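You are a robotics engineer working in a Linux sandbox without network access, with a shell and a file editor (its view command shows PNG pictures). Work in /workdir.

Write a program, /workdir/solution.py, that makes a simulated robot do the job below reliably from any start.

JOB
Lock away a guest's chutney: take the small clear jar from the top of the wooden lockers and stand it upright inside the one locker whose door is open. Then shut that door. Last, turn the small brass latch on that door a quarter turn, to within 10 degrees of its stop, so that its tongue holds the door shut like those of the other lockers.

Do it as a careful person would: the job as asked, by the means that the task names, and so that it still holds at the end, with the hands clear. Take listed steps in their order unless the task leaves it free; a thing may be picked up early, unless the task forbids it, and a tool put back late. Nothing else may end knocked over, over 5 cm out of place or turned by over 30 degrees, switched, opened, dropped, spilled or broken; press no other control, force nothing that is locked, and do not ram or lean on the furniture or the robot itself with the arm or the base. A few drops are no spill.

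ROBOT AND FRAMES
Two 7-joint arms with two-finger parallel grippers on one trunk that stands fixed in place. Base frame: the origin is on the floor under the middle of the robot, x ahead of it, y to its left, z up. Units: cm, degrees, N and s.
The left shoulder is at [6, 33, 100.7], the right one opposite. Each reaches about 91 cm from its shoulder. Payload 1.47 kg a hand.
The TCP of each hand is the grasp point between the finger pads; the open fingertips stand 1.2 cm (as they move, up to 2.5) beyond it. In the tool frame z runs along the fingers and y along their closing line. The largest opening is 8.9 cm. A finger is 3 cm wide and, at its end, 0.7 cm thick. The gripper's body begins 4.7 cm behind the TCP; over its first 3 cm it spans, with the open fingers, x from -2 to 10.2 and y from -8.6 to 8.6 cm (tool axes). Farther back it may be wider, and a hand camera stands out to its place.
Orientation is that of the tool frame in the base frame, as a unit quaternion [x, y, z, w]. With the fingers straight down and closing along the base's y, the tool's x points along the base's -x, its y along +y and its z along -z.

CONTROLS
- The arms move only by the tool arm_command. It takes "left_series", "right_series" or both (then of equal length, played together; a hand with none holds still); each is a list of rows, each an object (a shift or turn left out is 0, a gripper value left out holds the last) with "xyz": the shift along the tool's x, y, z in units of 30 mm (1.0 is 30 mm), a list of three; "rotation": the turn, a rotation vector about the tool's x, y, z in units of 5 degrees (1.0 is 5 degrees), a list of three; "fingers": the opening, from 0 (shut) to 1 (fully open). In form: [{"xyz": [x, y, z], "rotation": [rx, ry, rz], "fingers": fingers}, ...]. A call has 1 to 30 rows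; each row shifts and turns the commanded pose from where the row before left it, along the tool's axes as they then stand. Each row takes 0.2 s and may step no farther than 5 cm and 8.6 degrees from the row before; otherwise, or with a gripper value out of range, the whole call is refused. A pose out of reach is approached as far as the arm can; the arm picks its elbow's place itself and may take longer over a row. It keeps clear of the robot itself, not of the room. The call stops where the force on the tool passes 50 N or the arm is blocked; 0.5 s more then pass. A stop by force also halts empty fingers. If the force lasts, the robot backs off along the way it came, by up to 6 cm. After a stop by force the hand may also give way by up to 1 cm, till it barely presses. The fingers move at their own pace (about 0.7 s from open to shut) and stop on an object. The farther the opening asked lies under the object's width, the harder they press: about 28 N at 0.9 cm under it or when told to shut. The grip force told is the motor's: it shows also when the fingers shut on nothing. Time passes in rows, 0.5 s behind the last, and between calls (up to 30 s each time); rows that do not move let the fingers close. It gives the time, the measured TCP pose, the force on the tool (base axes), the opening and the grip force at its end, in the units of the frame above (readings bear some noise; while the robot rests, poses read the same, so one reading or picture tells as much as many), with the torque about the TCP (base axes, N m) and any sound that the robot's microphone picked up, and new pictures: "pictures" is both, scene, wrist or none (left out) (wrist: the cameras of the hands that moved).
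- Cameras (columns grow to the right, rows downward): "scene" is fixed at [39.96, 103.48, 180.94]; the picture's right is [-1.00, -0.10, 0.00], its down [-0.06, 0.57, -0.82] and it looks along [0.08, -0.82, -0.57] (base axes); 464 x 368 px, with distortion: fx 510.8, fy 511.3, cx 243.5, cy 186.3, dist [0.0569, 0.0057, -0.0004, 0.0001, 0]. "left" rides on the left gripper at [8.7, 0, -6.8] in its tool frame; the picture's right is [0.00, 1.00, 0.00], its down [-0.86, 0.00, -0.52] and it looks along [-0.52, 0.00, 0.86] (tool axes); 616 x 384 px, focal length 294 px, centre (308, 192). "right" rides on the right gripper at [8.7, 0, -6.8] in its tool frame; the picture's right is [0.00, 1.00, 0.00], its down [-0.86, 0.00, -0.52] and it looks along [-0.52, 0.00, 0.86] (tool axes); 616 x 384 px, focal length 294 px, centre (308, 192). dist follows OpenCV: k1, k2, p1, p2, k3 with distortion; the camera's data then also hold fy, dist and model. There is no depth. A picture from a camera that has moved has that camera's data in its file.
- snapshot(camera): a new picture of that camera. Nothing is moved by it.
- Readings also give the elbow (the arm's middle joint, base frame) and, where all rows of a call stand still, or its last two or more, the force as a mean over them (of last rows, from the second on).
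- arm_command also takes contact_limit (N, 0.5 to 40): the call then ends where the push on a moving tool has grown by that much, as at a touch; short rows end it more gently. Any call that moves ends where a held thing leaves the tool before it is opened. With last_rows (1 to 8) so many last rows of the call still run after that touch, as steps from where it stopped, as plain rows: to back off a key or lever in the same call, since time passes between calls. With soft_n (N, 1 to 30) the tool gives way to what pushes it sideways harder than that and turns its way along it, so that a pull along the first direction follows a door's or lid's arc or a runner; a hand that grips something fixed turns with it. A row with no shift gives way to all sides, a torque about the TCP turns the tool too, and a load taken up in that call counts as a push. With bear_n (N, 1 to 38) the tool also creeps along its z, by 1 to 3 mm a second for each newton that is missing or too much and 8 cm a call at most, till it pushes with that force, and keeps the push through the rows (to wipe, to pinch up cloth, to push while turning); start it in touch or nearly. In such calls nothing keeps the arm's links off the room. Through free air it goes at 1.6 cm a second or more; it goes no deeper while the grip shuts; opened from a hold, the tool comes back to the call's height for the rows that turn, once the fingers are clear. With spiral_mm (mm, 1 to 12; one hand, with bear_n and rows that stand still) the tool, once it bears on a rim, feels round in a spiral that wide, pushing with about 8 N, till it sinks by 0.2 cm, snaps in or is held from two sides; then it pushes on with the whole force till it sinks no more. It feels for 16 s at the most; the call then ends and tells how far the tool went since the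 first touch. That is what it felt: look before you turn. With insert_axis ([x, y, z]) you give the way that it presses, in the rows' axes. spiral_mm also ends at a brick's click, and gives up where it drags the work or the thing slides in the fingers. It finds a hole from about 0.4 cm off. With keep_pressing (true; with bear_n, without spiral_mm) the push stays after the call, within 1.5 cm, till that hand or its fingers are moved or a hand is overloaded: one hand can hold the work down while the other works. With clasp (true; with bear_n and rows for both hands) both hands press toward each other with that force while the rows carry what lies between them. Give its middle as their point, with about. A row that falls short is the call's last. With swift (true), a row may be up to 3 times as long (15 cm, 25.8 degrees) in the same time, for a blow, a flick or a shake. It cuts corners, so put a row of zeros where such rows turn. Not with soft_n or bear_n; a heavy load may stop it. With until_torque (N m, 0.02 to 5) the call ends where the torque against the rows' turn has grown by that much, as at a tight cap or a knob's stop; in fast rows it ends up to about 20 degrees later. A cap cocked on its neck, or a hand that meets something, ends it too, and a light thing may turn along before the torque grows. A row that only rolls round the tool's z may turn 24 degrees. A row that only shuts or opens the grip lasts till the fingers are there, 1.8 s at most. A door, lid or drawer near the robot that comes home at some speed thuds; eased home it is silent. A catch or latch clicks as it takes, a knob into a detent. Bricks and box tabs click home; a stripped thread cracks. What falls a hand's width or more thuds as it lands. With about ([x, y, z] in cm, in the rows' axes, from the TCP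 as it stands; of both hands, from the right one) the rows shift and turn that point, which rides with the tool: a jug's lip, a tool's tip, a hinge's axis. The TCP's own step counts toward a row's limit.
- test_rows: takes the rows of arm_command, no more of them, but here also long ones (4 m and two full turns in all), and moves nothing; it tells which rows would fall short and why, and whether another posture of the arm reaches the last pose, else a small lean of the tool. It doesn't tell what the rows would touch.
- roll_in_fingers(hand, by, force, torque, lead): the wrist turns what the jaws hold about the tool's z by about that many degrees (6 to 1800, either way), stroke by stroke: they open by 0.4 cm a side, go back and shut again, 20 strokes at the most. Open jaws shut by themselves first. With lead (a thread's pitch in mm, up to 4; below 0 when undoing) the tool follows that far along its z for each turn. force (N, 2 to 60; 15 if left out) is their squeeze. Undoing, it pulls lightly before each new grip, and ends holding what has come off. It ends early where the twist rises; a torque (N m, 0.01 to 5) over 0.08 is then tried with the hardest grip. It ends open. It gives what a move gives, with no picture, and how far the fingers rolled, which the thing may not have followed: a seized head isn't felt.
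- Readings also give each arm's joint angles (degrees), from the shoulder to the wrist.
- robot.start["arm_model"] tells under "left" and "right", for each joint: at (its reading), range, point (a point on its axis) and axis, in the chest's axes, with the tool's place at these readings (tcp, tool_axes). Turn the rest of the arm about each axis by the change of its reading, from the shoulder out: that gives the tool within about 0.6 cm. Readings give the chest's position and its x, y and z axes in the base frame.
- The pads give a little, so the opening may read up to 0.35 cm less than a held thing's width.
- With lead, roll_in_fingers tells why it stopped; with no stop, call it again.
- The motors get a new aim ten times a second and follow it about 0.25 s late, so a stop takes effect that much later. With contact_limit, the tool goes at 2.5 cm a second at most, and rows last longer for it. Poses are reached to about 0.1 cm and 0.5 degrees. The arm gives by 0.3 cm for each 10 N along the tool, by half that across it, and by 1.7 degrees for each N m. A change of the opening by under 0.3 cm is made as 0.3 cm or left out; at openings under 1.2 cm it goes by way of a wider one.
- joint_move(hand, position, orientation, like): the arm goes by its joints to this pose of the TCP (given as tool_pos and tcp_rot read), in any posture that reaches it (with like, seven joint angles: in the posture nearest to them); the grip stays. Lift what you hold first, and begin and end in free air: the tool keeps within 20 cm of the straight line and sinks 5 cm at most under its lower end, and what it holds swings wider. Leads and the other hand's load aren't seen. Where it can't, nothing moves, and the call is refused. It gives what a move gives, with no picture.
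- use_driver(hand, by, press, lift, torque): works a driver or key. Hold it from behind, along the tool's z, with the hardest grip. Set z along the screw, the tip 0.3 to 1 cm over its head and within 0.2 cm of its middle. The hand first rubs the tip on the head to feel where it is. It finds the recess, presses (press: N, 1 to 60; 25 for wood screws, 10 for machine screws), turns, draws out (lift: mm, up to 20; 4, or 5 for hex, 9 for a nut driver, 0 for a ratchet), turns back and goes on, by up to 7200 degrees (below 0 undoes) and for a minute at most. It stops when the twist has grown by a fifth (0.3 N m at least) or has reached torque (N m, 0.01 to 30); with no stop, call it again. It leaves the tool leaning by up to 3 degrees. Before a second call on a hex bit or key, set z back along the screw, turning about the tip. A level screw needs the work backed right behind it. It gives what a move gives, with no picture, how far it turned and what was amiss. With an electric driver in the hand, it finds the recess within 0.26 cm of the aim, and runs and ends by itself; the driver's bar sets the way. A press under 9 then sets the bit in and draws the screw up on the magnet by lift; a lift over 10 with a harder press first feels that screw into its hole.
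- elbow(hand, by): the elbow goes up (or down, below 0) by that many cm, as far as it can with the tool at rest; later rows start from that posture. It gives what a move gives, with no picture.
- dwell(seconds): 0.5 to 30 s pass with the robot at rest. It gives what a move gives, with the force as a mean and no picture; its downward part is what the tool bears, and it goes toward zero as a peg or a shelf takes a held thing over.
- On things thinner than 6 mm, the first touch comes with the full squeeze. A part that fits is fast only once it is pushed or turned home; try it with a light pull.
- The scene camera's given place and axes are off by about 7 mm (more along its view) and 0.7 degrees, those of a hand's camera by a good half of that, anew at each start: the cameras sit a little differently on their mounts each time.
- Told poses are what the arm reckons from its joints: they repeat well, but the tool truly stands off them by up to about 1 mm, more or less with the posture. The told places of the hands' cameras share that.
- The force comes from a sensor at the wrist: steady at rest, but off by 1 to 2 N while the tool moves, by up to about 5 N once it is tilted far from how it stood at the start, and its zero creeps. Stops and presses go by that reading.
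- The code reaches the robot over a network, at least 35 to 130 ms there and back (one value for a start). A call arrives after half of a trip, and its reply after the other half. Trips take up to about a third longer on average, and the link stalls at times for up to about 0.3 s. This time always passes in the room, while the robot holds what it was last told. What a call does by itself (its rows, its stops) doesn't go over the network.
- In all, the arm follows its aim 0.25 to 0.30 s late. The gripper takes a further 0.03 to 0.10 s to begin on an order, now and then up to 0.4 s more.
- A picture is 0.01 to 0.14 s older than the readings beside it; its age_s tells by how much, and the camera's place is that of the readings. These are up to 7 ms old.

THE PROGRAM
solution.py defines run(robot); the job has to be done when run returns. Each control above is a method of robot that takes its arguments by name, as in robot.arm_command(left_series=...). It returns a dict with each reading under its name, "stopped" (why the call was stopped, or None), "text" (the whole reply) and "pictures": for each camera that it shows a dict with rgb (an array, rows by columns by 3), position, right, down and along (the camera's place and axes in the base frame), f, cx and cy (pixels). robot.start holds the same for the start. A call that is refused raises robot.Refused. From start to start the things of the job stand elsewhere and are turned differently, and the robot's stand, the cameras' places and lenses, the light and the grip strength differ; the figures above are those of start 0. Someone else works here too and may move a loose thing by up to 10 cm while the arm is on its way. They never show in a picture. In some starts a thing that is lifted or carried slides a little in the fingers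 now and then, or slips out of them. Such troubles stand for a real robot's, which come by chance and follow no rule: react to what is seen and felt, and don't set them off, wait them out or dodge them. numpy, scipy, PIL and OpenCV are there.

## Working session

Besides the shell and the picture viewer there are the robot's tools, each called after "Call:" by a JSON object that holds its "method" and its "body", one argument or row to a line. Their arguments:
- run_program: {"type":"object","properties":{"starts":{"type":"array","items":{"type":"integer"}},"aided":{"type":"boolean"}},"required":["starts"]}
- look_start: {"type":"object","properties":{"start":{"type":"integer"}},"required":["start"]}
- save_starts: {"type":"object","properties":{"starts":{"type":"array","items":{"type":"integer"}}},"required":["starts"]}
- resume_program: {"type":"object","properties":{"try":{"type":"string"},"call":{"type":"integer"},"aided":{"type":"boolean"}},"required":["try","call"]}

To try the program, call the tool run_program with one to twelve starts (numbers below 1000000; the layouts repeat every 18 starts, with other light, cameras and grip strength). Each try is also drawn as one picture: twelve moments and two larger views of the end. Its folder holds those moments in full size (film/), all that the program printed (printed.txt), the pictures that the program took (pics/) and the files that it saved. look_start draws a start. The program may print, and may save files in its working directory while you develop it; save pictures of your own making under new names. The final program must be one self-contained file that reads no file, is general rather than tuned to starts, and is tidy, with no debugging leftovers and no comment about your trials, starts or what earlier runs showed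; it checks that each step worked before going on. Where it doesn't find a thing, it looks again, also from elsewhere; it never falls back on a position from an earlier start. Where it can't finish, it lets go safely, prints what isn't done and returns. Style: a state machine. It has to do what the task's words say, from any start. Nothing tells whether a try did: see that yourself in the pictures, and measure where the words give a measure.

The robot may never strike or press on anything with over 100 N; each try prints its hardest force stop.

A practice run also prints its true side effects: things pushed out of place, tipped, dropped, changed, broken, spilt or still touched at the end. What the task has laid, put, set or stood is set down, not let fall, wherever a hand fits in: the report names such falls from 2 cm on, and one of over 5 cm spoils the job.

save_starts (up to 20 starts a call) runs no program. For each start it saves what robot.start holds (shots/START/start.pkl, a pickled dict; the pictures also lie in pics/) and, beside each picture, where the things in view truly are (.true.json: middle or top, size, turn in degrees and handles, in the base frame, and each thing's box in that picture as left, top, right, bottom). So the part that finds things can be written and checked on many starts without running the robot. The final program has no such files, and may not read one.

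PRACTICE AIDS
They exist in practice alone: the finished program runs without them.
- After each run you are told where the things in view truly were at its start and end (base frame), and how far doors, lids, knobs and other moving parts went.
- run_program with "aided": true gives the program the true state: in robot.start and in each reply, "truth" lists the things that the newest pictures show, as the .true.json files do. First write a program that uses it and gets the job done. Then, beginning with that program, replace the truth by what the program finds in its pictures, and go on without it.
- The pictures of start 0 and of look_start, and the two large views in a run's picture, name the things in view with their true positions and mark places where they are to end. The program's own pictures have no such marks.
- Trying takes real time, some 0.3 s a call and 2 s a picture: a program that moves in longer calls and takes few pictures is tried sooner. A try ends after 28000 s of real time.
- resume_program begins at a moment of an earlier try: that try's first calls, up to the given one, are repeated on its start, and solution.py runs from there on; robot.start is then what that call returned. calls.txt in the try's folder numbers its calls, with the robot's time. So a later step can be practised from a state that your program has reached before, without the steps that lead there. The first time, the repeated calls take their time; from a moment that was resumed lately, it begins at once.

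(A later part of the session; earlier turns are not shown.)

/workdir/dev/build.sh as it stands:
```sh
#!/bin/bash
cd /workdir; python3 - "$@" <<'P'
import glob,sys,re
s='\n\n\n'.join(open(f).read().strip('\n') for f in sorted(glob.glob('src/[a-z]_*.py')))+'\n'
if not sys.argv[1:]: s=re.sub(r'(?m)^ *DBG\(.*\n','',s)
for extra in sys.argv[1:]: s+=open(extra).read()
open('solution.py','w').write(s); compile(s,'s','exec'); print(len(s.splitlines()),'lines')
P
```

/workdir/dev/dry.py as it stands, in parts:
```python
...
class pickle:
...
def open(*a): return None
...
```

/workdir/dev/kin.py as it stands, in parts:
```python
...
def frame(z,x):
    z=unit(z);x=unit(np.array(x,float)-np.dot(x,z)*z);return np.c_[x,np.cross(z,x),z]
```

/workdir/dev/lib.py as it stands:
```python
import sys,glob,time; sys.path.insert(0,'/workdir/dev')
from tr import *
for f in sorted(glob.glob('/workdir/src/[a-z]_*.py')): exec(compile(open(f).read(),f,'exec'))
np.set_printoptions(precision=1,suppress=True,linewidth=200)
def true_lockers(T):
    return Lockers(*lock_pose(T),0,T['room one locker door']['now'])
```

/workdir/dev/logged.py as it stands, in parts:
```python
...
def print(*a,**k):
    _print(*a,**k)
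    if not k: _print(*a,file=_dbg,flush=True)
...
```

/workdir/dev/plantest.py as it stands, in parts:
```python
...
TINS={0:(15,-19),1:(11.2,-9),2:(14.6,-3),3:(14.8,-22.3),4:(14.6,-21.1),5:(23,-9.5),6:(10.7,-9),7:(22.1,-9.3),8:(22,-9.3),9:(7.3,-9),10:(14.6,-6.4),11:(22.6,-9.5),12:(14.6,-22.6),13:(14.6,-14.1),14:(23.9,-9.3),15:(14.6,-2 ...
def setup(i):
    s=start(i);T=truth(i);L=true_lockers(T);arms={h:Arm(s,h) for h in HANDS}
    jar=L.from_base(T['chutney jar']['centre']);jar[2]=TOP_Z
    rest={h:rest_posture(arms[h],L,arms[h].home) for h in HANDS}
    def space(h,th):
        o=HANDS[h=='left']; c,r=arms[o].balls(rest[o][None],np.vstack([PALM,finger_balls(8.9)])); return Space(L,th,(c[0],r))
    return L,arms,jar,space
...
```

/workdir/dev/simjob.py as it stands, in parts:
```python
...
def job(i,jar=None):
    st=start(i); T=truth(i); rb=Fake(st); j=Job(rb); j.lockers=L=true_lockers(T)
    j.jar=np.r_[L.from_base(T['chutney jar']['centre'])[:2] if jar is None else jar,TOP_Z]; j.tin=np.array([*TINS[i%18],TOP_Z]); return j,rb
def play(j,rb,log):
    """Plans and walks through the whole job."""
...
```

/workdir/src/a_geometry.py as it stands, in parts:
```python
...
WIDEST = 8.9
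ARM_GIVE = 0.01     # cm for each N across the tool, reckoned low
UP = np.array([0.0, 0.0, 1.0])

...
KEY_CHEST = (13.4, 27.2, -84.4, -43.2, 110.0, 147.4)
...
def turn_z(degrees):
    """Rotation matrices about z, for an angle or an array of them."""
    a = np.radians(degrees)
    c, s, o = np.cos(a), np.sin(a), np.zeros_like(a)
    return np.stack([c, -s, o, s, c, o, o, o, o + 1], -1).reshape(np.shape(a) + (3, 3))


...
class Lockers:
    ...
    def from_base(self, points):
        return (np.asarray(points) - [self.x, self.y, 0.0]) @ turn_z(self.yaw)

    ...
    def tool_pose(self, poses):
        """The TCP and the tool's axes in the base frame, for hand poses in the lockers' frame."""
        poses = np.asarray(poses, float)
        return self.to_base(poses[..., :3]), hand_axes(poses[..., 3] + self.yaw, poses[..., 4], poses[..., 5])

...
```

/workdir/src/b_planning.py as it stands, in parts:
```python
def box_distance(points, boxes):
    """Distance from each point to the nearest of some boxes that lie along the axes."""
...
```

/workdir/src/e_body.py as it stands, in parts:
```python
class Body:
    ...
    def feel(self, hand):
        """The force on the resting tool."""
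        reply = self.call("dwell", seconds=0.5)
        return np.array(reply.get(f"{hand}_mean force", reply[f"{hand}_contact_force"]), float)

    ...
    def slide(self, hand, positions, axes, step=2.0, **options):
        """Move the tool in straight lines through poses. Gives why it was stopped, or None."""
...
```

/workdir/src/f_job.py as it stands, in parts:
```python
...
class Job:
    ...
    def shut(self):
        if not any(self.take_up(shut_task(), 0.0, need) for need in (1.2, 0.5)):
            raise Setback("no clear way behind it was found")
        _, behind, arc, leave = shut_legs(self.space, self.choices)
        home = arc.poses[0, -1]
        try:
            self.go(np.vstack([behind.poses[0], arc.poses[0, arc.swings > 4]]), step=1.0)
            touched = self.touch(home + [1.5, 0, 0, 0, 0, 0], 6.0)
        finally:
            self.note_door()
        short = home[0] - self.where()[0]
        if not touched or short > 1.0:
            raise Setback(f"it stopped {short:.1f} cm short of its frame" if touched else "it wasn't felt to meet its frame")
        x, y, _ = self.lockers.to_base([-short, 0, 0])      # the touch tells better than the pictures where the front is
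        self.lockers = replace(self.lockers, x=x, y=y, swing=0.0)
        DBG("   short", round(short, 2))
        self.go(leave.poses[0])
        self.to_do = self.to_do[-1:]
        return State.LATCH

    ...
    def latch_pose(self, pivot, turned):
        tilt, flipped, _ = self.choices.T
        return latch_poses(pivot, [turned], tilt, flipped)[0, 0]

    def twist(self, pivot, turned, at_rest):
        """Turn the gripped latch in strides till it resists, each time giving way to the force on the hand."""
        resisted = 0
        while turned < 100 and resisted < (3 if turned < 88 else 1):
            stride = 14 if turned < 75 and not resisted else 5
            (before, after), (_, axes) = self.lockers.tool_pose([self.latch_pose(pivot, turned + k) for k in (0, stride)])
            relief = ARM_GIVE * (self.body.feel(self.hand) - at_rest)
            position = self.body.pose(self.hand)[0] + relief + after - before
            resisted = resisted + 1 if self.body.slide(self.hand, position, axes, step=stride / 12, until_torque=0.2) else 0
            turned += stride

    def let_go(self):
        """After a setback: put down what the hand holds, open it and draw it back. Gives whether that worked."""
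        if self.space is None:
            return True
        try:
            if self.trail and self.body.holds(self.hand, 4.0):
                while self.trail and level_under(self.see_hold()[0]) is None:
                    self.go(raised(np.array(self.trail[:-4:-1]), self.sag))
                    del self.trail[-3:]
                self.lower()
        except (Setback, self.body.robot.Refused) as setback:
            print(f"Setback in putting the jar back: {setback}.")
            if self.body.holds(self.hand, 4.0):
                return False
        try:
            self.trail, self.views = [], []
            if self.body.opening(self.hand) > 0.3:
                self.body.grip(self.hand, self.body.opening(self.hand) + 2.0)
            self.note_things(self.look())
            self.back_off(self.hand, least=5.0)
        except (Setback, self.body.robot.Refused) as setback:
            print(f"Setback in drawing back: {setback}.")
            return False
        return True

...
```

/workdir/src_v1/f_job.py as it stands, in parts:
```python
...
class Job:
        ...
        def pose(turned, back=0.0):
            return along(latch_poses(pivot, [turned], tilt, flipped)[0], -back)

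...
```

```bash
cd /workdir; python3 - <<'P'
import pickle,numpy as np
log=pickle.load(open('runs/016_start27/log.pkl','rb'))
for i,(n,k,r) in enumerate(log):
    if 78<=i<=148:
        La=[(t['name'][-5:],t['now']) for t in r.get('truth',[]) if t['name'] in('room one locker latch','room one locker door')]
        print(i,n[:6],r.get('time'),r.get('right_tool_pos'),r.get('right_contact_force'),r.get('right_torque'),r.get('right_opening'),La,(r.get('stopped') or '')[:150])
print(log[96][2]['text'])
P
cat runs/016_start27/dbg.txt | tail -30
```

```text
78 joint_ 118.7 [42.46, -11.4, 107.52] [0.1, -0.3, -0.2] [-0.07, 0.03, 0.02] 2.96 [(' door', -0.0), ('latch', 90.0)] 
79 joint_ 120.0 [39.26, -5.32, 101.51] [-0.2, 0.2, -0.4] [-0.09, -0.01, -0.02] 2.96 [(' door', -0.0), ('latch', 90.0)] 
80 joint_ 121.3 [41.26, 1.14, 99.98] [-0.3, 0.0, -0.1] [-0.05, 0.03, 0.01] 2.96 [(' door', -0.0), ('latch', 90.0)] 
81 joint_ 122.7 [42.46, 7.25, 98.41] [-0.3, -0.2, 0.0] [-0.05, 0.04, 0.03] 2.96 [(' door', -0.0), ('latch', 90.0)] 
82 joint_ 124.0 [43.45, 12.21, 97.16] [-0.1, 0.1, 0.1] [-0.04, 0.05, -0.02] 2.96 [(' door', -0.0), ('latch', 90.0)] 
83 joint_ 125.4 [44.79, 15.4, 96.43] [-0.1, -0.2, -0.2] [-0.05, 0.02, 0.03] 2.96 [(' door', -0.0), ('latch', 90.0)] 
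84 arm_co 127.4 [48.8, 26.08, 92.41] [-0.4, -0.1, 0.1] [-0.04, 0.05, 0.03] 2.96 [(' door', -0.0), ('latch', 90.0)] 
85 snapsh None None None None None [(' door', -0.0), ('latch', 90.0)] 
86 arm_co 128.9 [51.21, 25.98, 92.3] [-0.4, 0.2, -0.4] [-0.04, -0.03, -0.03] 2.96 [(' door', -0.0), ('latch', 90.0)] 
87 snapsh None None None None None [(' door', -0.0), ('latch', 90.0)] 
88 arm_co 132.1 [54.08, 26.02, 92.33] [-0.7, 0.0, 0.0] [-0.04, 0.04, 0.01] 2.96 [(' door', -0.0), ('latch', 90.0)] 
89 dwell 133.2 [54.06, 26.03, 92.36] [-0.5, 0.1, -0.1] [-0.04, 0.03, -0.02] 2.96 [(' door', -0.0), ('latch', 90.0)] 
90 arm_co 135.0 [53.91, 26.24, 92.36] [0.2, 4.4, 0.5] [-0.04, 0.1, 0.06] 0.67 [(' door', 0.3), ('latch', 90.0)] 
91 dwell 136.1 [53.92, 26.24, 92.36] [0.2, 4.5, 0.4] [-0.04, 0.09, 0.05] 0.67 [(' door', 0.3), ('latch', 90.0)] 
92 arm_co 137.7 [53.87, 26.21, 92.37] [-0.5, 2.9, 0.0] [-0.01, -0.04, 0.12] 0.67 [(' door', 0.4), ('latch', 76.2)] 
93 dwell 138.8 [53.87, 26.21, 92.37] [-0.2, 3.1, 0.0] [-0.03, -0.03, 0.11] 0.67 [(' door', 0.4), ('latch', 76.1)] 
94 arm_co 140.4 [53.93, 26.16, 92.4] [0.2, 4.2, 0.2] [-0.01, 0.03, 0.05] 0.67 [(' door', 0.3), ('latch', 61.9)] 
95 dwell 141.4 [53.93, 26.16, 92.4] [0.4, 4.1, 0.0] [-0.04, -0.01, 0.07] 0.67 [(' door', 0.3), ('latch', 61.8)] 
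96 arm_co 142.4 [53.95, 26.16, 92.41] [0.2, 1.3, 0.0] [0.05, 0.04, 0.05] 0.7 [(' door', 0.2), ('latch', 60.7)] stopped in row 2 (right hand): the torque grew by the amount asked; the commanded pose is now the measured one
97 dwell 143.5 [53.95, 26.17, 92.4] [-0.1, 0.2, 0.1] [0.01, 0.03, 0.04] 0.67 [(' door', 0.2), ('latch', 60.7)] 
98 arm_co 144.4 [53.95, 26.16, 92.4] [-0.2, 0.0, 0.1] [0.02, 0.06, 0.03] 0.7 [(' door', 0.2), ('latch', 60.7)] stopped in row 2 (right hand): the torque grew by the amount asked; the commanded pose is now the measured one
99 dwell 145.5 [53.95, 26.16, 92.4] [-0.2, 0.2, 0.1] [0.0, 0.07, -0.01] 0.7 [(' door', 0.2), ('latch', 60.7)] 
100 arm_co 146.5 [53.95, 26.16, 92.4] [-0.1, -0.2, -0.1] [0.05, 0.04, 0.02] 0.7 [(' door', 0.2), ('latch', 60.7)] stopped in row 3 (right hand): the torque grew by the amount asked; the commanded pose is now the measured one
101 arm_co 148.1 [53.95, 26.17, 92.41] [-0.1, -0.2, -0.1] [-0.04, 0.03, 0.03] 2.96 [(' door', 0.2), ('latch', 60.7)] 
102 arm_co 149.9 [48.65, 26.07, 92.29] [0.1, -0.2, 0.1] [-0.04, 0.04, 0.03] 2.96 [(' door', 0.2), ('latch', 60.7)] 
103 snapsh None None None None None [(' door', 0.2), ('latch', 60.7)] 
104 arm_co 151.8 [48.67, 26.06, 92.28] [0.0, 0.1, -0.2] [-0.04, 0.0, -0.02] 4.96 [(' door', 0.2), ('latch', 60.7)] 
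105 snapsh None None None None None [(' door', 0.2), ('latch', 60.7)] 
106 snapsh None None None None None [(' door', 0.2), ('latch', 60.7)] 
107 arm_co 154.8 [42.17, 16.5, 91.49] [-0.4, 0.0, 0.0] [-0.04, 0.05, 0.0] 4.96 [(' door', 0.2), ('latch', 60.7)] 
108 arm_co 159.4 [42.19, 16.54, 91.47] [-0.5, 0.2, -0.1] [-0.04, 0.03, -0.02] 0.0 [(' door', 0.2), ('latch', 60.7)] 
109 joint_ 160.7 [39.67, 17.06, 92.37] [0.0, 0.1, 0.1] [-0.03, 0.01, 0.0] 0.0 [(' door', 0.2), ('latch', 60.7)] 
110 joint_ 161.8 [35.13, 17.64, 95.25] [-0.3, -0.2, 0.0] [-0.01, 0.0, 0.01] 0.0 [(' door', 0.2), ('latch', 60.7)] 
111 joint_ 162.7 [38.61, 18.16, 105.27] [0.0, -0.1, 0.4] [-0.04, 0.07, 0.0] 0.0 [(' door', 0.2), ('latch', 60.7)] 
112 joint_ 163.8 [40.94, 16.84, 115.28] [-0.2, 0.2, -0.1] [-0.04, 0.01, -0.03] 0.0 [(' door', 0.2), ('latch', 60.7)] 
113 joint_ 165.6 [42.27, 13.64, 124.85] [-0.5, -0.2, -0.1] [-0.04, 0.03, 0.03] 0.0 [(' door', 0.2), ('latch', 60.7)] 
114 joint_ 166.9 [45.78, 19.89, 116.76] [-0.1, -0.5, 0.1] [-0.03, 0.04, 0.08] 0.0 [(' door', 0.2), ('latch', 60.7)] 
115 joint_ 168.8 [46.02, 26.62, 105.17] [-0.2, 0.1, 0.3] [-0.05, 0.04, -0.02] 0.0 [(' door', 0.2), ('latch', 60.7)] 
116 joint_ 169.8 [46.62, 26.71, 106.12] [-0.2, 0.0, 0.3] [-0.04, 0.05, -0.01] 0.0 [(' door', 0.2), ('latch', 60.7)] 
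117 arm_co 171.7 [50.53, 27.81, 103.19] [-0.6, -0.5, 0.4] [0.0, 0.02, 0.04] 0.0 [(' door', 0.2), ('latch', 60.7)] 
118 arm_co 176.1 [54.32, 27.79, 103.34] [-1.4, -0.2, 0.3] [-0.02, 0.02, 0.02] 0.0 [(' door', -0.0), ('latch', 60.7)] stopped in row 19 (right hand): the force on the tool changed by as much as was asked; the commanded pose now lies on the row's line, as far along as 
119 arm_co 177.9 [46.58, 26.61, 106.17] [0.1, -0.4, -0.4] [0.02, -0.02, 0.04] 0.0 [(' door', -0.0), ('latch', 60.7)] 
120 joint_ 181.7 [43.13, 26.04, 103.96] [0.0, 0.1, 0.1] [-0.04, 0.04, -0.01] 0.0 [(' door', -0.0), ('latch', 60.7)] 
121 joint_ 183.6 [37.86, 23.88, 105.8] [-0.2, -0.3, 0.2] [-0.03, 0.03, 0.02] 0.0 [(' door', -0.0), ('latch', 60.7)] 
122 joint_ 185.0 [37.94, 20.21, 91.67] [-0.1, 0.0, 0.1] [-0.04, 0.04, -0.01] 0.0 [(' door', -0.0), ('latch', 60.7)] 
123 joint_ 186.2 [41.75, 12.07, 88.98] [-0.3, 0.0, 0.2] [-0.04, 0.04, 0.0] 0.0 [(' door', -0.0), ('latch', 60.7)] 
124 arm_co 188.8 [48.65, 26.0, 92.38] [-0.2, 0.0, -0.1] [-0.04, 0.01, 0.0] 0.0 [(' door', -0.0), ('latch', 60.7)] 
125 arm_co 190.6 [48.62, 26.01, 92.35] [-0.3, -0.1, 0.0] [-0.04, 0.03, 0.01] 3.0 [(' door', -0.0), ('latch', 60.7)] 
126 snapsh None None None None None [(' door', -0.0), ('latch', 60.7)] 
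127 arm_co 194.0 [50.84, 26.0, 92.51] [-0.3, 0.0, 0.0] [-0.05, 0.05, 0.0] 3.0 [(' door', -0.0), ('latch', 60.7)] 
128 snapsh None None None None None [(' door', -0.0), ('latch', 60.7)] 
129 arm_co 197.5 [53.83, 26.07, 92.5] [-0.6, 0.0, -0.2] [-0.05, 0.02, 0.0] 3.0 [(' door', -0.0), ('latch', 60.7)] 
130 dwell 198.6 [53.85, 26.05, 92.52] [-0.4, 0.0, 0.2] [-0.04, 0.07, 0.0] 3.0 [(' door', -0.0), ('latch', 60.7)] 
131 arm_co 200.2 [53.77, 26.18, 92.43] [0.1, 3.0, 0.1] [-0.06, 0.05, -0.01] 0.67 [(' door', 0.2), ('latch', 57.2)] 
132 dwell 201.3 [53.76, 26.18, 92.43] [0.0, 2.7, 0.1] [-0.06, 0.07, 0.02] 0.67 [(' door', 0.2), ('latch', 57.2)] 
133 arm_co 202.9 [53.77, 26.15, 92.46] [-0.4, 2.3, 0.0] [-0.02, -0.01, 0.23] 0.67 [(' door', 0.2), ('latch', 43.1)] 
134 dwell 204.0 [53.77, 26.15, 92.46] [-0.9, 2.5, 0.1] [-0.04, 0.01, 0.22] 0.67 [(' door', 0.2), ('latch', 43.1)] 
135 arm_co 205.6 [53.78, 26.13, 92.49] [-0.9, 2.2, -0.1] [-0.02, -0.04, 0.28] 0.67 [(' door', 0.1), ('latch', 28.6)] 
136 dwell 206.6 [53.78, 26.13, 92.49] [-0.7, 2.4, 0.1] [-0.04, 0.01, 0.27] 0.67 [(' door', 0.1), ('latch', 28.6)] 
137 arm_co 208.2 [53.83, 26.12, 92.52] [-0.8, 3.2, 0.0] [-0.02, 0.07, 0.22] 0.67 [(' door', 0.0), ('latch', 15.2)] 
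138 dwell 209.3 [53.82, 26.12, 92.52] [-1.2, 3.0, 0.1] [-0.02, 0.08, 0.24] 0.67 [(' door', 0.1), ('latch', 15.2)] 
139 arm_co 211.1 [53.81, 26.13, 92.52] [-1.0, 3.3, 0.0] [-0.01, 0.02, 0.26] 0.67 [(' door', 0.1), ('latch', 10.1)] 
140 dwell 212.2 [53.81, 26.13, 92.52] [-1.1, 3.1, 0.1] [-0.03, 0.08, 0.26] 0.67 [(' door', 0.1), ('latch', 10.1)] 
141 arm_co 213.8 [53.85, 26.14, 92.55] [-1.3, -0.2, -0.1] [-0.04, 0.05, 0.28] 0.67 [(' door', 0.0), ('latch', 5.1)] 
142 dwell 214.9 [53.83, 26.14, 92.55] [-1.5, -1.3, 0.1] [-0.04, 0.06, 0.3] 0.67 [(' door', 0.0), ('latch', 5.0)] 
143 arm_co 216.5 [53.8, 26.15, 92.56] [-1.3, 2.2, 0.2] [0.03, 0.1, 0.29] 0.67 [(' door', 0.1), ('latch', -0.0)] 
144 dwell 217.6 [53.8, 26.15, 92.56] [-1.1, 2.2, 0.1] [0.03, 0.08, 0.29] 0.67 [(' door', 0.1), ('latch', -0.0)] 
145 arm_co 218.4 [53.84, 26.14, 92.56] [-0.7, 1.9, 0.0] [0.0, 0.07, 0.07] 0.7 [(' door', 0.0), ('latch', 0.0)] stopped in row 2 (right hand): the torque grew by the amount asked; the commanded pose is now the measured one
146 arm_co 220.2 [53.84, 26.14, 92.56] [-0.3, -0.1, -0.3] [-0.05, -0.01, 0.01] 2.96 [(' door', 0.0), ('latch', -0.0)] 
147 arm_co 222.1 [48.46, 25.98, 92.62] [-0.5, -0.1, 0.4] [-0.05, 0.09, 0.0] 2.96 [(' door', 0.0), ('latch', -0.0)] 
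148 snapsh None None None None None [(' door', 0.0), ('latch', -0.0)] 
time: 142.4
left_tool_pos: [1.48, 59.16, 140.68]
left_tcp_rot: [0.233, 0.957, 0.158, -0.069]
left_contact_force: [-0.4, 0.1, 0.0]
left_torque: [-0.01, -0.04, -0.01]
left_opening: 0.0
left_grasp_force: 21.4
left_joint angles: [-96.2, -19.9, -1.5, 59.7, -1.5, 120.2, 53.9]
left_elbow: [6.41, 28.01, 130.01]
right_tool_pos: [53.95, 26.16, 92.41]
right_tcp_rot: [0.676, 0.181, 0.692, 0.178]
right_contact_force: [0.2, 1.3, 0.0]
right_torque: [0.05, 0.04, 0.05]
right_opening: 0.7
right_grasp_force: 27.8
right_joint angles: [35.3, 68.0, 51.6, 78.5, -144.2, 96.2, 90.0]
right_elbow: [26.81, -13.2, 108.69]
right joints allow a turn about the tool's z of: [100.0, -270.0]
chest position: [-0.01, 0.01, 100.71]
chest axes: [[1.0, 0.0, 0.0], [0.0, 1.0, 0.0], [0.0, 0.0, 1.0]]
stopped in row 2 (right hand): the torque grew by the amount asked; the commanded pose is now the measured one
   hold [ 13.69 -15.8   81.59] [ 0.05 -0.09 -0.03] 1.0 6.1
   STOPPED 34 arm_command stopped in row 15 (left hand): the force on the tool changed by as much as was asked; the commanded pose now l 43.8
   hold [ 13.74 -15.82  78.55] [ 0.03 -0.05 -0.01] 1.0 6.1
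== seek call 41 t 50.0
Jar upright at [ 14.4 -15.8] in the locker.
== shut call 41 t 50.0
   plan left [  20.69   14.86  -12.18   12.15   19.81 -169.4 ] [-47.29  30.71 -32.89  91.37  53.57 134.05  21.45] 3.5 3.9
   route left 6.0 5 [3.98 3.06 3.06]
   STOPPED 64 arm_command stopped in row 12 (left hand): the force on the tool changed by as much as was asked; the commanded pose now l 94.3
   short -0.16
== latch call 66 t 96.1
   plan right [-1.39  0.4   5.29] [  33.3    71.85   60.82   85.12 -150.18  107.19  116.62] 7.5 3.4
   route left 6.0 3 [ 2.92 11.62 11.62]
   route right 6.0 3 [10.37  4.   -2.63]
   STOPPED 96 arm_command stopped in row 2 (right hand): the torque grew by the amount asked; the commanded pose is now the measured one 142.4
   STOPPED 98 arm_command stopped in row 2 (right hand): the torque grew by the amount asked; the commanded pose is now the measured one 144.4
   STOPPED 100 arm_command stopped in row 3 (right hand): the torque grew by the amount asked; the commanded pose is now the measured one 146.5
Setback in trying to turn the latch: it is turned by 30 degrees only.
== shut call 108 t 154.8
   plan right [ 24.57 -41.77  15.84  36.23  36.47  33.18] [  16.88   70.49   99.27   85.05 -124.96   95.76  114.53] 2.0 4.1
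   route right 6.0 5 [6.34 2.58 2.58]
   STOPPED 118 arm_command stopped in row 19 (right hand): the force on the tool changed by as much as was asked; the commanded pose now  176.1
   short 0.24
== latch call 120 t 177.9
   plan right [-1.72  0.14  5.36] [  34.32   70.69   59.19   85.24 -148.52  107.06  117.79] 5.1 3.3
   route right 6.0 3 [ 2.45  6.73 -2.61]
   STOPPED 145 arm_command stopped in row 2 (right hand): the torque grew by the amount asked; the commanded pose is now the measured one 218.4
== clear call 149 t 222.1
   route right 6.0 4 [ 2.96 11.46 11.46]
Done: the jar is locked away.
```

```bash
cd /workdir; cat > dev/twistdoor.py <<'P'
import pickle,sys,glob,numpy as np
for d in sorted(sum((glob.glob(g) for g in sys.argv[1:]),[])):
    try: log=pickle.load(open(d+'/log.pkl','rb'))
    except Exception: continue
    out=[];first=True
    for i,(n,k,r) in enumerate(log):
        def st(r):
            T={t['name'][-5:]:t['now'] for t in r.get('truth',[]) if t['name'] in('room one locker latch','room one locker door')}
            return f"{T.get('latch',np.nan):.0f}/{T.get(' door',np.nan):.1f}"
        if 'until_torque' in k:
            if first: out+= ['['+st(log[i-3][2]),st(log[i-1][2])+']']; first=False
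            out.append(st(r)+('*' if r['stopped'] else ''))
    print(d[5:],*out)
P
python3 dev/twistdoor.py 'runs/013*' 'runs/014*' 'runs/015*' 'runs/016*'
```

```text
013_start1 [90/-0.0 90/0.1] 76/0.1 62/-0.0 48/-0.0 34/-0.0 20/-0.0 6/-0.0 1/0.0 -0/0.0*
013_start12 [90/-0.0 90/-0.0] 76/-0.0 62/-0.0 48/-0.0 34/-0.0 20/-0.0 6/-0.0 1/0.0 -0/0.0*
013_start14 [90/-0.0 90/0.0] 76/-0.0 62/-0.0 48/-0.0 34/-0.0 20/-0.0 6/-0.0 1/-0.0 0/0.0*
013_start16 [90/-0.0 90/0.0] 76/0.0 62/0.2 60/0.2* 43/-0.0 29/-0.0 15/-0.0 10/-0.0 5/-0.0 -0/-0.0 -0/0.0*
013_start17 [90/-0.0 87/0.0] 73/-0.0 59/-0.0 45/-0.0 31/-0.0 17/-0.0 3/-0.0 -0/0.0*
013_start3 [90/-0.0 90/0.2] 76/0.1 62/0.0 48/0.2 34/0.0 20/0.0 6/-0.0 1/-0.0 -0/0.0*
013_start6 [90/-0.0 87/-0.0] 74/-0.0 59/-0.0 45/-0.0 31/-0.0 17/-0.0 3/-0.0 -0/0.0*
013_start7 [90/-0.0 90/0.0] 76/0.0 62/0.0 48/-0.0 34/-0.0 20/-0.0 6/-0.0 2/-0.0 -0/-0.0*
014_start10 [90/-0.0 90/0.0] 76/0.0 62/0.0 48/-0.0 34/-0.0 20/-0.0 6/-0.0 1/-0.0 0/0.0*
014_start11 [90/-0.0 90/-0.0] 76/-0.0 62/-0.0 48/-0.0 34/-0.0 20/-0.0 6/-0.0 1/-0.0 0/-0.0*
014_start12 [90/-0.0 90/-0.0] 76/-0.0 62/-0.0 48/-0.0 34/-0.0 20/-0.0 6/-0.0 1/-0.0 0/0.0*
014_start13 [90/-0.0 90/-0.0] 76/-0.0 62/-0.0 48/-0.0 34/-0.0 20/-0.0 6/-0.0 1/-0.0 -0/-0.0*
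014_start17 [90/-0.0 90/-0.0] 76/-0.0 62/-0.0 48/-0.0 34/-0.0 20/-0.0 6/-0.0 1/-0.0 0/0.0*
014_start5 [90/-0.0 90/-0.0] 76/-0.0 62/-0.0 48/-0.0 34/-0.0 20/-0.0 6/-0.0 1/-0.0 0/0.0*
015_start26 [90/-0.0 90/0.2] 76/0.1 62/-0.0 48/0.0 34/-0.0 20/-0.0 6/0.0 1/-0.0 -0/0.0*
015_start29 [90/-0.0 90/0.0] 76/-0.0 62/-0.0 48/-0.0 34/0.0 20/0.0 6/0.0 1/0.0 -0/0.0*
015_start33 [90/-0.0 90/0.2] 76/0.1 62/0.0 48/0.2 34/0.1 20/0.1 6/0.1 1/0.1 -0/0.2*
015_start36 [90/-0.0 90/-0.0] 81/-0.0 65/-0.0 51/-0.0 37/-0.0 23/-0.0 9/0.0 4/0.0 -0/0.0*
015_start39 [90/-0.0 90/0.3] 76/0.4 62/0.3 61/0.2* 43/0.2 29/0.2 15/0.2 10/0.2 5/0.1 0/0.1 -0/0.0*
015_start41 [90/-0.0 90/0.1] 76/0.2 62/0.0 48/0.1 34/-0.0 20/-0.0 6/-0.0 1/-0.0 -0/0.1*
016_start18 [90/-0.0 90/-0.0] 76/-0.0 62/-0.0 48/0.1 34/0.1 20/0.1 6/0.0 1/0.0 0/0.0*
016_start19 [90/-0.0 87/0.1] 73/-0.0 59/-0.0 45/0.1 31/0.1 17/0.1 3/0.1 -0/0.1*
016_start20 [90/-0.0 90/0.0] 76/0.1 62/0.1 48/0.0 34/0.1 20/0.0 6/0.0 1/0.0 -0/0.0*
016_start21 [90/-0.0 90/0.0] 76/0.0 62/0.0 48/0.0 34/-0.0 20/-0.0 6/-0.0 1/0.0 0/0.0*
016_start22 [90/-0.0 90/0.0] 76/0.0 62/-0.0 48/-0.0 34/-0.0 20/-0.0 6/0.1 1/0.2 -0/-0.0*
016_start24
016_start25 [90/-0.0 90/-0.0] 76/-0.0 62/-0.0 48/-0.0 34/-0.0 20/0.0 6/0.0 1/0.0 0/0.0*
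016_start27 [90/-0.0 90/0.3] 76/0.4 62/0.3 61/0.2* 61/0.2* 61/0.2* 43/0.2 29/0.1 15/0.0 10/0.1 5/0.0 -0/0.1 0/0.0*
```

```bash
cd /workdir; python3 - <<'P'
import re
f='src/f_job.py'; s=open(f).read()
old=s[s.index("    def twist(self"):s.index("    def let_go(self")]
new='''    def twist(self, pivot, turned, at_rest):
        """Turn the gripped latch in strides till it resists, giving way to sideways force.

        The door is kept lightly pressed home, or the tongue would catch on the edge of the frame.
        """
        wanted = at_rest - DOOR_PRESS * turn_z(self.lockers.yaw)[:, 0]
        _, upright = self.lockers.tool_pose(self.latch_pose(pivot, 0))
        stalls = 0
        while turned < 100 and stalls < (4 if turned < 86 else 1):
            stride = 14 if turned < 75 and not stalls else 5
            (before, after), (_, axes) = self.lockers.tool_pose([self.latch_pose(pivot, turned + k) for k in (0, stride)])
            relief = axes @ (ARM_GIVE * ((self.body.feel(self.hand) - wanted) @ axes))
            position = self.body.pose(self.hand)[0] + relief + after - before
            if self.body.slide(self.hand, position, axes, step=stride / 12, until_torque=0.2):
                turned = np.degrees(Rotation.from_matrix(upright.T @ self.body.pose(self.hand)[1]).magnitude())
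                stalls += 1
            else:
                turned += stride

'''
s=s.replace(old,new); open(f,'w').write(s)
f='src/a_geometry.py'; s=open(f).read()
s=s.replace("ARM_GIVE = 0.01     # cm for each N across the tool, reckoned low\n","ARM_GIVE = np.array([0.01, 0.01, 0.025])     # cm for each N along the tool's axes, reckoned low\nDOOR_PRESS = 6.0\n")
open(f,'w').write(s)
P
sed -i 's/self.touch(home + \[1.5, 0, 0, 0, 0, 0\], 6.0)/self.touch(home + [1.5, 0, 0, 0, 0, 0], DOOR_PRESS)/' src/f_job.py; cat dev/slips.py; python3 dev/slips.py 'runs/01[3-6]*'
```

```text
exec(open('/workdir/dev/lib.py').read())
import pickle
np.set_printoptions(precision=1,suppress=True)
for run in sorted(glob.glob(sys.argv[1])):
    try: log=pickle.load(open(run+'/log.pkl','rb'))
    except Exception: continue
    if 'truth' not in log[0][2]: continue
    T=true_lockers({t['name']:t for t in log[0][2]['truth']}); last=log[0][2]; held=None; lines=[]
    for i,(n,k,r) in enumerate(log):
        if 'left_opening' not in r or n!='arm_command':
            if 'left_opening' in r: last=r
            continue
        h='left' if 'left_series' in k else 'right'; J=[t for t in r.get('truth',[]) if t['name']=='chutney jar']
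        f=[x['fingers'] for x in k[h+'_series'] if 'fingers' in x]
        p=T.from_base(r[h+'_tool_pos']); j=T.from_base(J[0]['centre']) if J else None
        if f and f[0]>0: held=None
        elif f and r[h+'_opening']>4 and held is None: held=(r['time'],p[2]-j[2]); 
        elif held and j is not None:
            d=p[2]-j[2]-held[1]
            if abs(d)>0.35 or r[h+'_opening']<4 or r[h+'_grasp_force']<20:
                lines.append(f"  {i} t+{last['time']-held[0]:.1f}..{r['time']-held[0]:.1f} rows {len(k[h+'_series'])} {T.from_base(last[h+'_tool_pos'])}->{p} slid {d:.1f} jar {j-[0,0,4.9]} tilt {J[0]['tilt']} op {r[h+'_opening']} gf {r[h+'_grasp_force']} {(r['stopped'] or '')[11:60]} {r.get('heard','')}")
                held=(held[0],p[2]-j[2]) if r[h+'_opening']>4 else None
        last=r
    if lines: print(run[5:]); print('\n'.join(lines))
013_start16
  27 t+3.0..4.7 rows 12 [ 14.5 -20.9 114.3]->[  6.2 -27.9 113.9] slid 4.0 jar [ 12.  -23.1 105.6] tilt 0 op 0.0 gf 16.6 row 5 (right hand): the held thing left the tool; 
013_start17
  65 t+7.9..9.7 rows 5 [ -7.2 -16.3  83. ]->[ 11.9 -15.   81. ] slid 1.2 jar [ 12.4 -15.   75.4] tilt 2 op 6.12 gf 0.4  
  82 t+13.6..20.4 rows 30 [-21.4   8.5 106.3]->[-16.  -12.5 103. ] slid 2.1 jar [-15.5 -11.7  93.6] tilt 12 op 5.23 gf 26.4  
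013_start6
  24 t+0.0..0.9 rows 1 [ 23.2 -22.4 110.8]->[ 23.2 -22.5 113.8] slid -0.0 jar [ 23.9 -22.3 108.6] tilt 0 op 6.16 gf 19.9  
  26 t+0.9..3.0 rows 3 [ 23.2 -22.5 113.8]->[ 20.2 -22.8 114. ] slid 0.0 jar [ 20.9 -22.7 108.7] tilt 0 op 6.16 gf 19.7  
  30 t+6.1..10.0 rows 12 [ -7.2 -26.7 113.9]->[ -7.1 -17.4  83.9] slid -0.1 jar [ -6.5 -17.2  78.7] tilt 0 op 6.16 gf 19.5  
  32 t+10.0..12.4 rows 5 [ -7.1 -17.4  83.9]->[  9.9 -15.7  81.8] slid 0.0 jar [ 10.6 -15.5  76.6] tilt 0 op 6.16 gf 19.9  
  35 t+12.4..16.3 rows 17 [  9.9 -15.7  81.8]->[  9.9 -15.7  78.8] slid 0.0 jar [ 10.6 -15.5  73.6] tilt 0 op 6.16 gf 19.7 row 15 (right hand): the force on the tool change 
013_start7
  25 t+0.0..1.0 rows 1 [ 16.9 -33.1 109.7]->[ 16.9 -32.9 112.7] slid 3.0 jar [ 17.5 -32.9 105.6] tilt 0 op 6.12 gf 27.9  
  59 t+7.5..9.4 rows 5 [ -7.1 -16.   83.2]->[ 12.4 -15.   81.1] slid 0.7 jar [ 12.7 -14.8  75.9] tilt 1 op 6.12 gf 26.6  
015_start29
  25 t+0.8..2.7 rows 3 [  6.6 -35.2 112.6]->[  3.6 -34.4 115.1] slid 5.4 jar [  5.1 -34.8 105.7] tilt 2 op 5.24 gf 20.1 row 3 (right hand): the held thing left the tool; 
  68 t+4.2..7.4 rows 12 [ -7.2 -28.3 113.1]->[ -7.1 -15.9  82.7] slid 0.5 jar [ -6.6 -15.9  78.1] tilt 3 op 6.12 gf 20.8  
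  70 t+7.4..9.9 rows 5 [ -7.1 -15.9  82.7]->[ 12.1 -16.1  80.8] slid 0.5 jar [ 12.4 -16.1  75.7] tilt 5 op 6.12 gf 20.7  
015_start33
  68 t+1.0..2.4 rows 3 [  8.9 -35.8 113.9]->[  6.3 -34.1 115.8] slid 4.9 jar [  7.7 -35.1 105.6] tilt 0 op 5.15 gf 24.3 row 3 (left hand): the held thing left the tool;  
  100 t+4.0..7.0 rows 12 [ -7.1 -26.7 116.1]->[ -6.9 -16.7  84.2] slid 0.6 jar [ -6.4 -16.8  78. ] tilt 2 op 6.11 gf 25.8  
  102 t+7.0..9.1 rows 5 [ -6.9 -16.7  84.2]->[  9.9 -18.6  82.2] slid 2.4 jar [  8.7 -18.4  73.6] tilt 0 op 5.15 gf 25.4 row 5 (left hand): the held thing left the tool;  
015_start36
  25 t+0.0..0.8 rows 1 [ 13.5 -31.5 109.7]->[ 13.4 -31.5 112.6] slid 2.8 jar [ 14.8 -31.4 105.7] tilt 3 op 6.14 gf 0.7  
016_start19
  44 t+0.0..0.9 rows 1 [ 20.6 -33.8 110. ]->[ 20.5 -33.8 112.9] slid 0.0 jar [ 21.1 -33.8 108.5] tilt 0 op 6.11 gf 19.7  
  46 t+0.9..2.5 rows 3 [ 20.5 -33.8 112.9]->[ 17.7 -32.9 114. ] slid 0.5 jar [ 18.3 -32.9 109.2] tilt 2 op 6.11 gf 19.6  
  48 t+2.5..4.6 rows 7 [ 17.7 -32.9 114. ]->[ -7.  -22.8 114.5] slid 0.0 jar [ -6.4 -22.7 109.6] tilt 2 op 6.11 gf 19.9  
  52 t+7.8..9.7 rows 5 [ -7.1 -16.1  83.1]->[ 13.2 -13.7  80.9] slid 0.3 jar [ 13.7 -13.4  75.7] tilt 4 op 6.11 gf 19.6  
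016_start20
  31 t+4.0..6.2 rows 6 [  6.  -23.8 113.2]->[ -7.3 -10.7 113.3] slid 0.6 jar [ -6.7 -10.7 108.6] tilt 2 op 6.12 gf 28.0  
  35 t+9.5..11.4 rows 5 [ -7.2 -15.3  82.6]->[ 11.8 -13.3  80.7] slid 0.4 jar [ 12.3 -13.2  75.6] tilt 3 op 6.12 gf 28.1  
016_start24
  32 t+2.3..5.5 rows 12 [ 20.2 -22.5 112.9]->[ -7.2 -21.2 113. ] slid 105.8 jar [-35.7 -26.5   2.9] tilt 97 op 0.0 gf 22.3 row 12 (left hand): the held thing left the tool; thud, thud
```

```bash
cd /workdir; cat dev/simjob.py; grep -c . /tmp/m1.txt; grep -v "stow.* [0-9]*s$" /tmp/m1.txt
```

```text
"""Offline: a kinematic stand-in robot, to exercise planning/travel only."""
exec(open('/workdir/dev/plantest.py').read().split("if __name__")[0])
import copy
VERB=False
def DBG(*a):
    if VERB: print(*a)
class Fake:
    class Refused(Exception): pass
    def __init__(s,st):
        s.start=st; s.r={k:v for k,v in st.items() if k!='pictures'}; s.arms={h:Arm(st,h) for h in HANDS}; s.track=[]; s.n=0
    def put(s,h,q,kind):
        p,R=(x[0] for x in s.arms[h].tool(q[None])); s.r=dict(s.r); s.r.update({h+'_joint angles':q.tolist(),h+'_tool_pos':p.tolist(),h+'_tcp_rot':Rotation.from_matrix(R).as_quat().tolist(),'stopped':None}); s.track.append((h,q,kind))
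    def joint_move(s,hand,position,like,orientation): s.put(hand,np.array(like),'j'); s.n+=1; return s.r
    def arm_command(s,**k):
        h='left' if 'left_series' in k else 'right'; a=s.arms[h]; q=np.array(s.r[h+'_joint angles'])[None]; p,R=(x[0] for x in a.tool(q))
        for row in k[h+'_series']:
            p=p+R@np.array(row.get('xyz',[0,0,0]))*3; R=R@Rotation.from_rotvec(np.array(row.get('rotation',[0,0,0]))*5,degrees=True).as_matrix()
            q,_=a.reach(q,p[None],R[None],3); s.put(h,q[0],'s')
            if 'fingers' in row: s.r[h+'_opening']=row['fingers']*8.9
        return s.r
def job(i,jar=None):
    st=start(i); T=truth(i); rb=Fake(st); j=Job(rb); j.lockers=L=true_lockers(T)
    j.jar=np.r_[L.from_base(T['chutney jar']['centre'])[:2] if jar is None else jar,TOP_Z]; j.tin=np.array([*TINS[i%18],TOP_Z]); return j,rb
def play(j,rb,log):
    """Plans and walks through the whole job."""
    for rnd in range(4):
        ways=[(stow_task, BY_WALL), (stow_task, BY_WALL_NARROWLY), (shift_task, BY_LID), (shift_task, BY_WALL_NARROWLY)]
        for need,(task,g) in product((1.2,.5),ways):
            if j.take_up(task(g,j.jar,j.things()),g.opening,need): break
        else: log.append('NOPLAN'); return
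        log.append(f"{task.__name__[:-5]}{g.opening}/{need}{j.hand[0]}")
        for leg in task(g,j.jar,j.things()).legs(j.space,j.choices)[1:]: j.go(leg.poses[0])
        if task is stow_task: j.jar=np.array([j.choices[0,3],-14.8+j.choices[0,4],SHELF_Z]); break
        j.jar=np.array([*j.choices[0,3:5],TOP_Z])
    else: log.append('LOOP'); return
    if ONLY_JAR: return
    if not any(j.take_up(shut_task(),0.,n) for n in (1.2,.5)): log.append('NOSHUT'); return
    for leg in shut_legs(j.space,j.choices)[1:]: j.go(leg.poses[0])
    j.lockers=replace(j.lockers,swing=0.); t=latch_task(np.array([LATCH_Y,LATCH_Z]))
    if not any(j.take_up(t,3.,n) for n in (1.2,.5)): log.append('NOLATCH'); return
    for leg in t.legs(j.space,j.choices)[1:]: j.go(leg.poses[0])
    j.clear(); log.append('ok')
ONLY_JAR=False
if __name__=='__main__':
    for i in map(int,sys.argv[1:]):
        j,rb=job(i); log=[]; t=time.time(); R=[]
        def DBG(*a):
            if a[0]=='   route': R.append(f"{a[1][0]}{a[2]:.0f}:{a[3]}:{a[4][0]:.0f},{a[4][1]:.0f}")
        try: play(j,rb,log)
        except Setback as e: log.append(f'SETBACK {e}')
        print(i,*log,'jm',rb.n,'%.0fs'%(time.time()-t),*R,flush=True)
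103
0 [ 17.8 -39.1] (15, -19) NOPLAN 20s
0 [ 19.3 -25.6] (15, -19) NOPLAN 11s
```

```bash
cd /workdir; cat > dev/case.py <<'P'
exec(open('/workdir/dev/simjob.py').read().split("if __name__=='__main__':\n    for i")[0])
ONLY_JAR=True
i=int(sys.argv[1]); p=[float(sys.argv[2]),float(sys.argv[3])]
j,rb=job(i); j.jar[:2]=p
for n in range(int(sys.argv[4])):
    log=[]; t=time.time()
    try: play(j,rb,log)
    except Setback as e: log.append(f'SETBACK {e}')
    print(i,p,TINS[i],*log,'%.0fs'%(time.time()-t),flush=True)
    if 'NOPLAN' not in log: break
P
dev/build.sh >/dev/null; head -20 dev/plantest.py; export OMP_NUM_THREADS=1; timeout 400 python3 dev/case.py 0 17.8 -39.1 4; timeout 170 python3 dev/case.py 0 19.3 -25.6 3
```

```text
exec(open('/workdir/dev/lib.py').read())
rng=np.random.default_rng(0)
TINS={0:(15,-19),1:(11.2,-9),2:(14.6,-3),3:(14.8,-22.3),4:(14.6,-21.1),5:(23,-9.5),6:(10.7,-9),7:(22.1,-9.3),8:(22,-9.3),9:(7.3,-9),10:(14.6,-6.4),11:(22.6,-9.5),12:(14.6,-22.6),13:(14.6,-14.1),14:(23.9,-9.3),15:(14.6,-22),16:(11.3,-9),17:(14.6,-2.6)}
def setup(i):
    s=start(i);T=truth(i);L=true_lockers(T);arms={h:Arm(s,h) for h in HANDS}
    jar=L.from_base(T['chutney jar']['centre']);jar[2]=TOP_Z
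    rest={h:rest_posture(arms[h],L,arms[h].home) for h in HANDS}
    def space(h,th):
        o=HANDS[h=='left']; c,r=arms[o].balls(rest[o][None],np.vstack([PALM,finger_balls(8.9)])); return Space(L,th,(c[0],r))
    return L,arms,jar,space
if __name__=='__main__':
  for i in map(int,sys.argv[1:]):
    L,arms,jar,space=setup(i); th=((*TINS[i%18],TOP_Z,TIN_RADIUS+.3,TIN_HEIGHT),)
    print('==',i,jar,th[0][:2])
    for name,task in [(f'{n} {g}',t) for g,G in (('wall',BY_WALL),('narrow',BY_WALL_NARROWLY),('lid',BY_LID)) for n,t in (('stow',stow_task(G,jar,th)),('shift',shift_task(G,jar,th)))]:
        t=time.time(); P=sorted([p for h in HANDS for p in search(arms[h],arms[h].home,space(h,th),task,rng,1.2)[:1]],key=lambda p:p.cost)
        print('  ',name,'%.1fs'%(time.time()-t),*['%s cost %.1f clr %.1f %s'%(p.arm.hand,p.cost,p.clearance,p.choices) for p in P])
        if P and name=='stow wall' and P[0].cost<20: break
0 [17.8, -39.1] (15, -19) NOPLAN 16s
0 [17.8, -39.1] (15, -19) NOPLAN 16s
0 [17.8, -39.1] (15, -19) NOPLAN 18s
0 [17.8, -39.1] (15, -19) NOPLAN 17s
0 [19.3, -25.6] (15, -19) NOPLAN 14s
0 [19.3, -25.6] (15, -19) NOPLAN 14s
0 [19.3, -25.6] (15, -19) NOPLAN 14s
```

```bash
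cd /workdir; cat > dev/moves_seen.py <<'P'
exec(open('/workdir/dev/plantest.py').read().split("if __name__")[0])
import pickle
np.set_printoptions(precision=1,suppress=True)
for run in sorted(glob.glob('runs/0[01]*')):
    try: log=pickle.load(open(run+'/log.pkl','rb'))
    except Exception: continue
    if 'truth' not in log[0][2]: continue
    try: T=true_lockers({t['name']:t for t in log[0][2]['truth']})
    except Exception: continue
    P=[]
    for n,k,r in log:
        J=[t for t in r.get('truth',[]) if t['name']=='chutney jar']
        if n=='arm_command' and any(x.get('fingers')==0 for key in k if 'series' in key for x in k[key]) : break
        if J: P.append(T.from_base(J[0]['centre'])[:2])
    i=int(run.split('start')[1])%18
    if P and np.linalg.norm(P[-1]-P[0])>1:
        p=P[-1]
        print(run[5:],i,P[0],'->',p,'%.1f'%np.linalg.norm(p-P[0]),'tin gap %.1f'%(np.linalg.norm(p-TINS[i])-6.7),'chest gap %.1f'%(box_distance(np.array([[*p,115]]),[KEY_CHEST])[0]-3.1))
P
python3 dev/moves_seen.py
```

```text
Traceback (most recent call last):
  File "/workdir/dev/moves_seen.py", line 7, in <module>
    if 'truth' not in log[0][2]: continue
                      ~~~~~~^^^
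IndexError: tuple index out of range
```

```bash
cd /workdir; sed -i "s/    if 'truth' not in log\[0\]\[2\]: continue/    if len(log[0])<3 or 'truth' not in log[0][2]: continue/" dev/moves_seen.py; python3 dev/moves_seen.py
```

```text
013_start1 1 [ 22.6 -24.7] -> [ 14.9 -30.7] 9.8 tin gap 15.3 chest gap 9.4
014_start12 12 [ 21.4 -33.2] -> [ 17.  -37.2] 5.9 tin gap 8.1 chest gap 2.9
015_start33 15 [ 17.4 -36.5] -> [ 18.8 -31. ] 5.7 tin gap 3.2 chest gap 9.1
016_start18 0 [ 14.2 -31.5] -> [ 10.9 -25.6] 6.7 tin gap 1.1 chest gap 14.7
016_start19 1 [ 22.6 -24.7] -> [ 21.2 -33.9] 9.3 tin gap 20.1 chest gap 6.2
016_start22 4 [  8.9 -30.6] -> [ 10.8 -36.5] 6.2 tin gap 9.2 chest gap 4.1
016_start25 7 [ 17.4 -33.2] -> [ 22.1 -28.1] 6.9 tin gap 12.1 chest gap 12.0
```

```bash
cd /workdir; python3 - <<'P'
exec(open('/workdir/dev/plantest.py').read().split("if __name__")[0])
np.set_printoptions(precision=1,suppress=True)
for i in range(18):
    L,arms,jar,space=setup(i)
    print(i,'jar',jar[:2],'tin',TINS[i],'yaw %.0f'%L.yaw,'L sh',L.from_base([6,33,100])[:2],'R sh',L.from_base([6,-33,100])[:2])
P
```

```text
0 jar [ 14.2 -31.5] tin (15, -19) yaw -45 L sh [-71.3 -35.4] R sh [-24.7 -82.1]
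1 jar [ 22.6 -24.7] tin (11.2, -9) yaw 0 L sh [-51.2  15. ] R sh [-51.2 -51. ]
2 jar [  9.5 -24.8] tin (14.6, -3) yaw 0 L sh [-51.2  15. ] R sh [-51.2 -51. ]
3 jar [ 13.7 -35.5] tin (14.8, -22.3) yaw -45 L sh [-71.3 -30.4] R sh [-24.6 -77.1]
4 jar [  8.9 -30.6] tin (14.6, -21.1) yaw 0 L sh [-51.2  15. ] R sh [-51.2 -51. ]
5 jar [ 11.7 -21.1] tin (23, -9.5) yaw -45 L sh [-71.3 -25.5] R sh [-24.6 -72.1]
6 jar [ 23.8 -22.1] tin (10.7, -9) yaw 0 L sh [-46.2  20. ] R sh [-46.2 -46. ]
7 jar [ 17.3 -33.2] tin (22.1, -9.3) yaw -45 L sh [-76.3 -25.4] R sh [-29.6 -72.1]
8 jar [  8.5 -14.6] tin (22, -9.3) yaw 0 L sh [-46.2 -20. ] R sh [-46.2 -86. ]
9 jar [ 12.9 -31.7] tin (7.3, -9) yaw 0 L sh [-51.2 -20. ] R sh [-51.2 -86. ]
10 jar [ 20.  -22.8] tin (14.6, -6.4) yaw 0 L sh [-51.2  15. ] R sh [-51.2 -51. ]
11 jar [  7.3 -35.3] tin (22.6, -9.5) yaw -45 L sh [-71.3 -25.5] R sh [-24.6 -72.1]
12 jar [ 21.4 -33.2] tin (14.6, -22.6) yaw -90 L sh [-90.2 -47. ] R sh [-24.2 -47. ]
13 jar [ 14.4 -26.7] tin (14.6, -14.1) yaw 0 L sh [-51.2  15. ] R sh [-51.2 -51. ]
14 jar [  6.2 -34.6] tin (23.9, -9.3) yaw 0 L sh [-51.2  15. ] R sh [-51.2 -51. ]
15 jar [ 17.4 -36.5] tin (14.6, -22) yaw 0 L sh [-46.2 -25. ] R sh [-46.2 -91. ]
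16 jar [ 16.8 -18.2] tin (11.3, -9) yaw 0 L sh [-51.2  15. ] R sh [-51.2 -51. ]
17 jar [24.  -7.2] tin (14.6, -2.6) yaw 0 L sh [-51.2  15. ] R sh [-51.2 -51. ]
```

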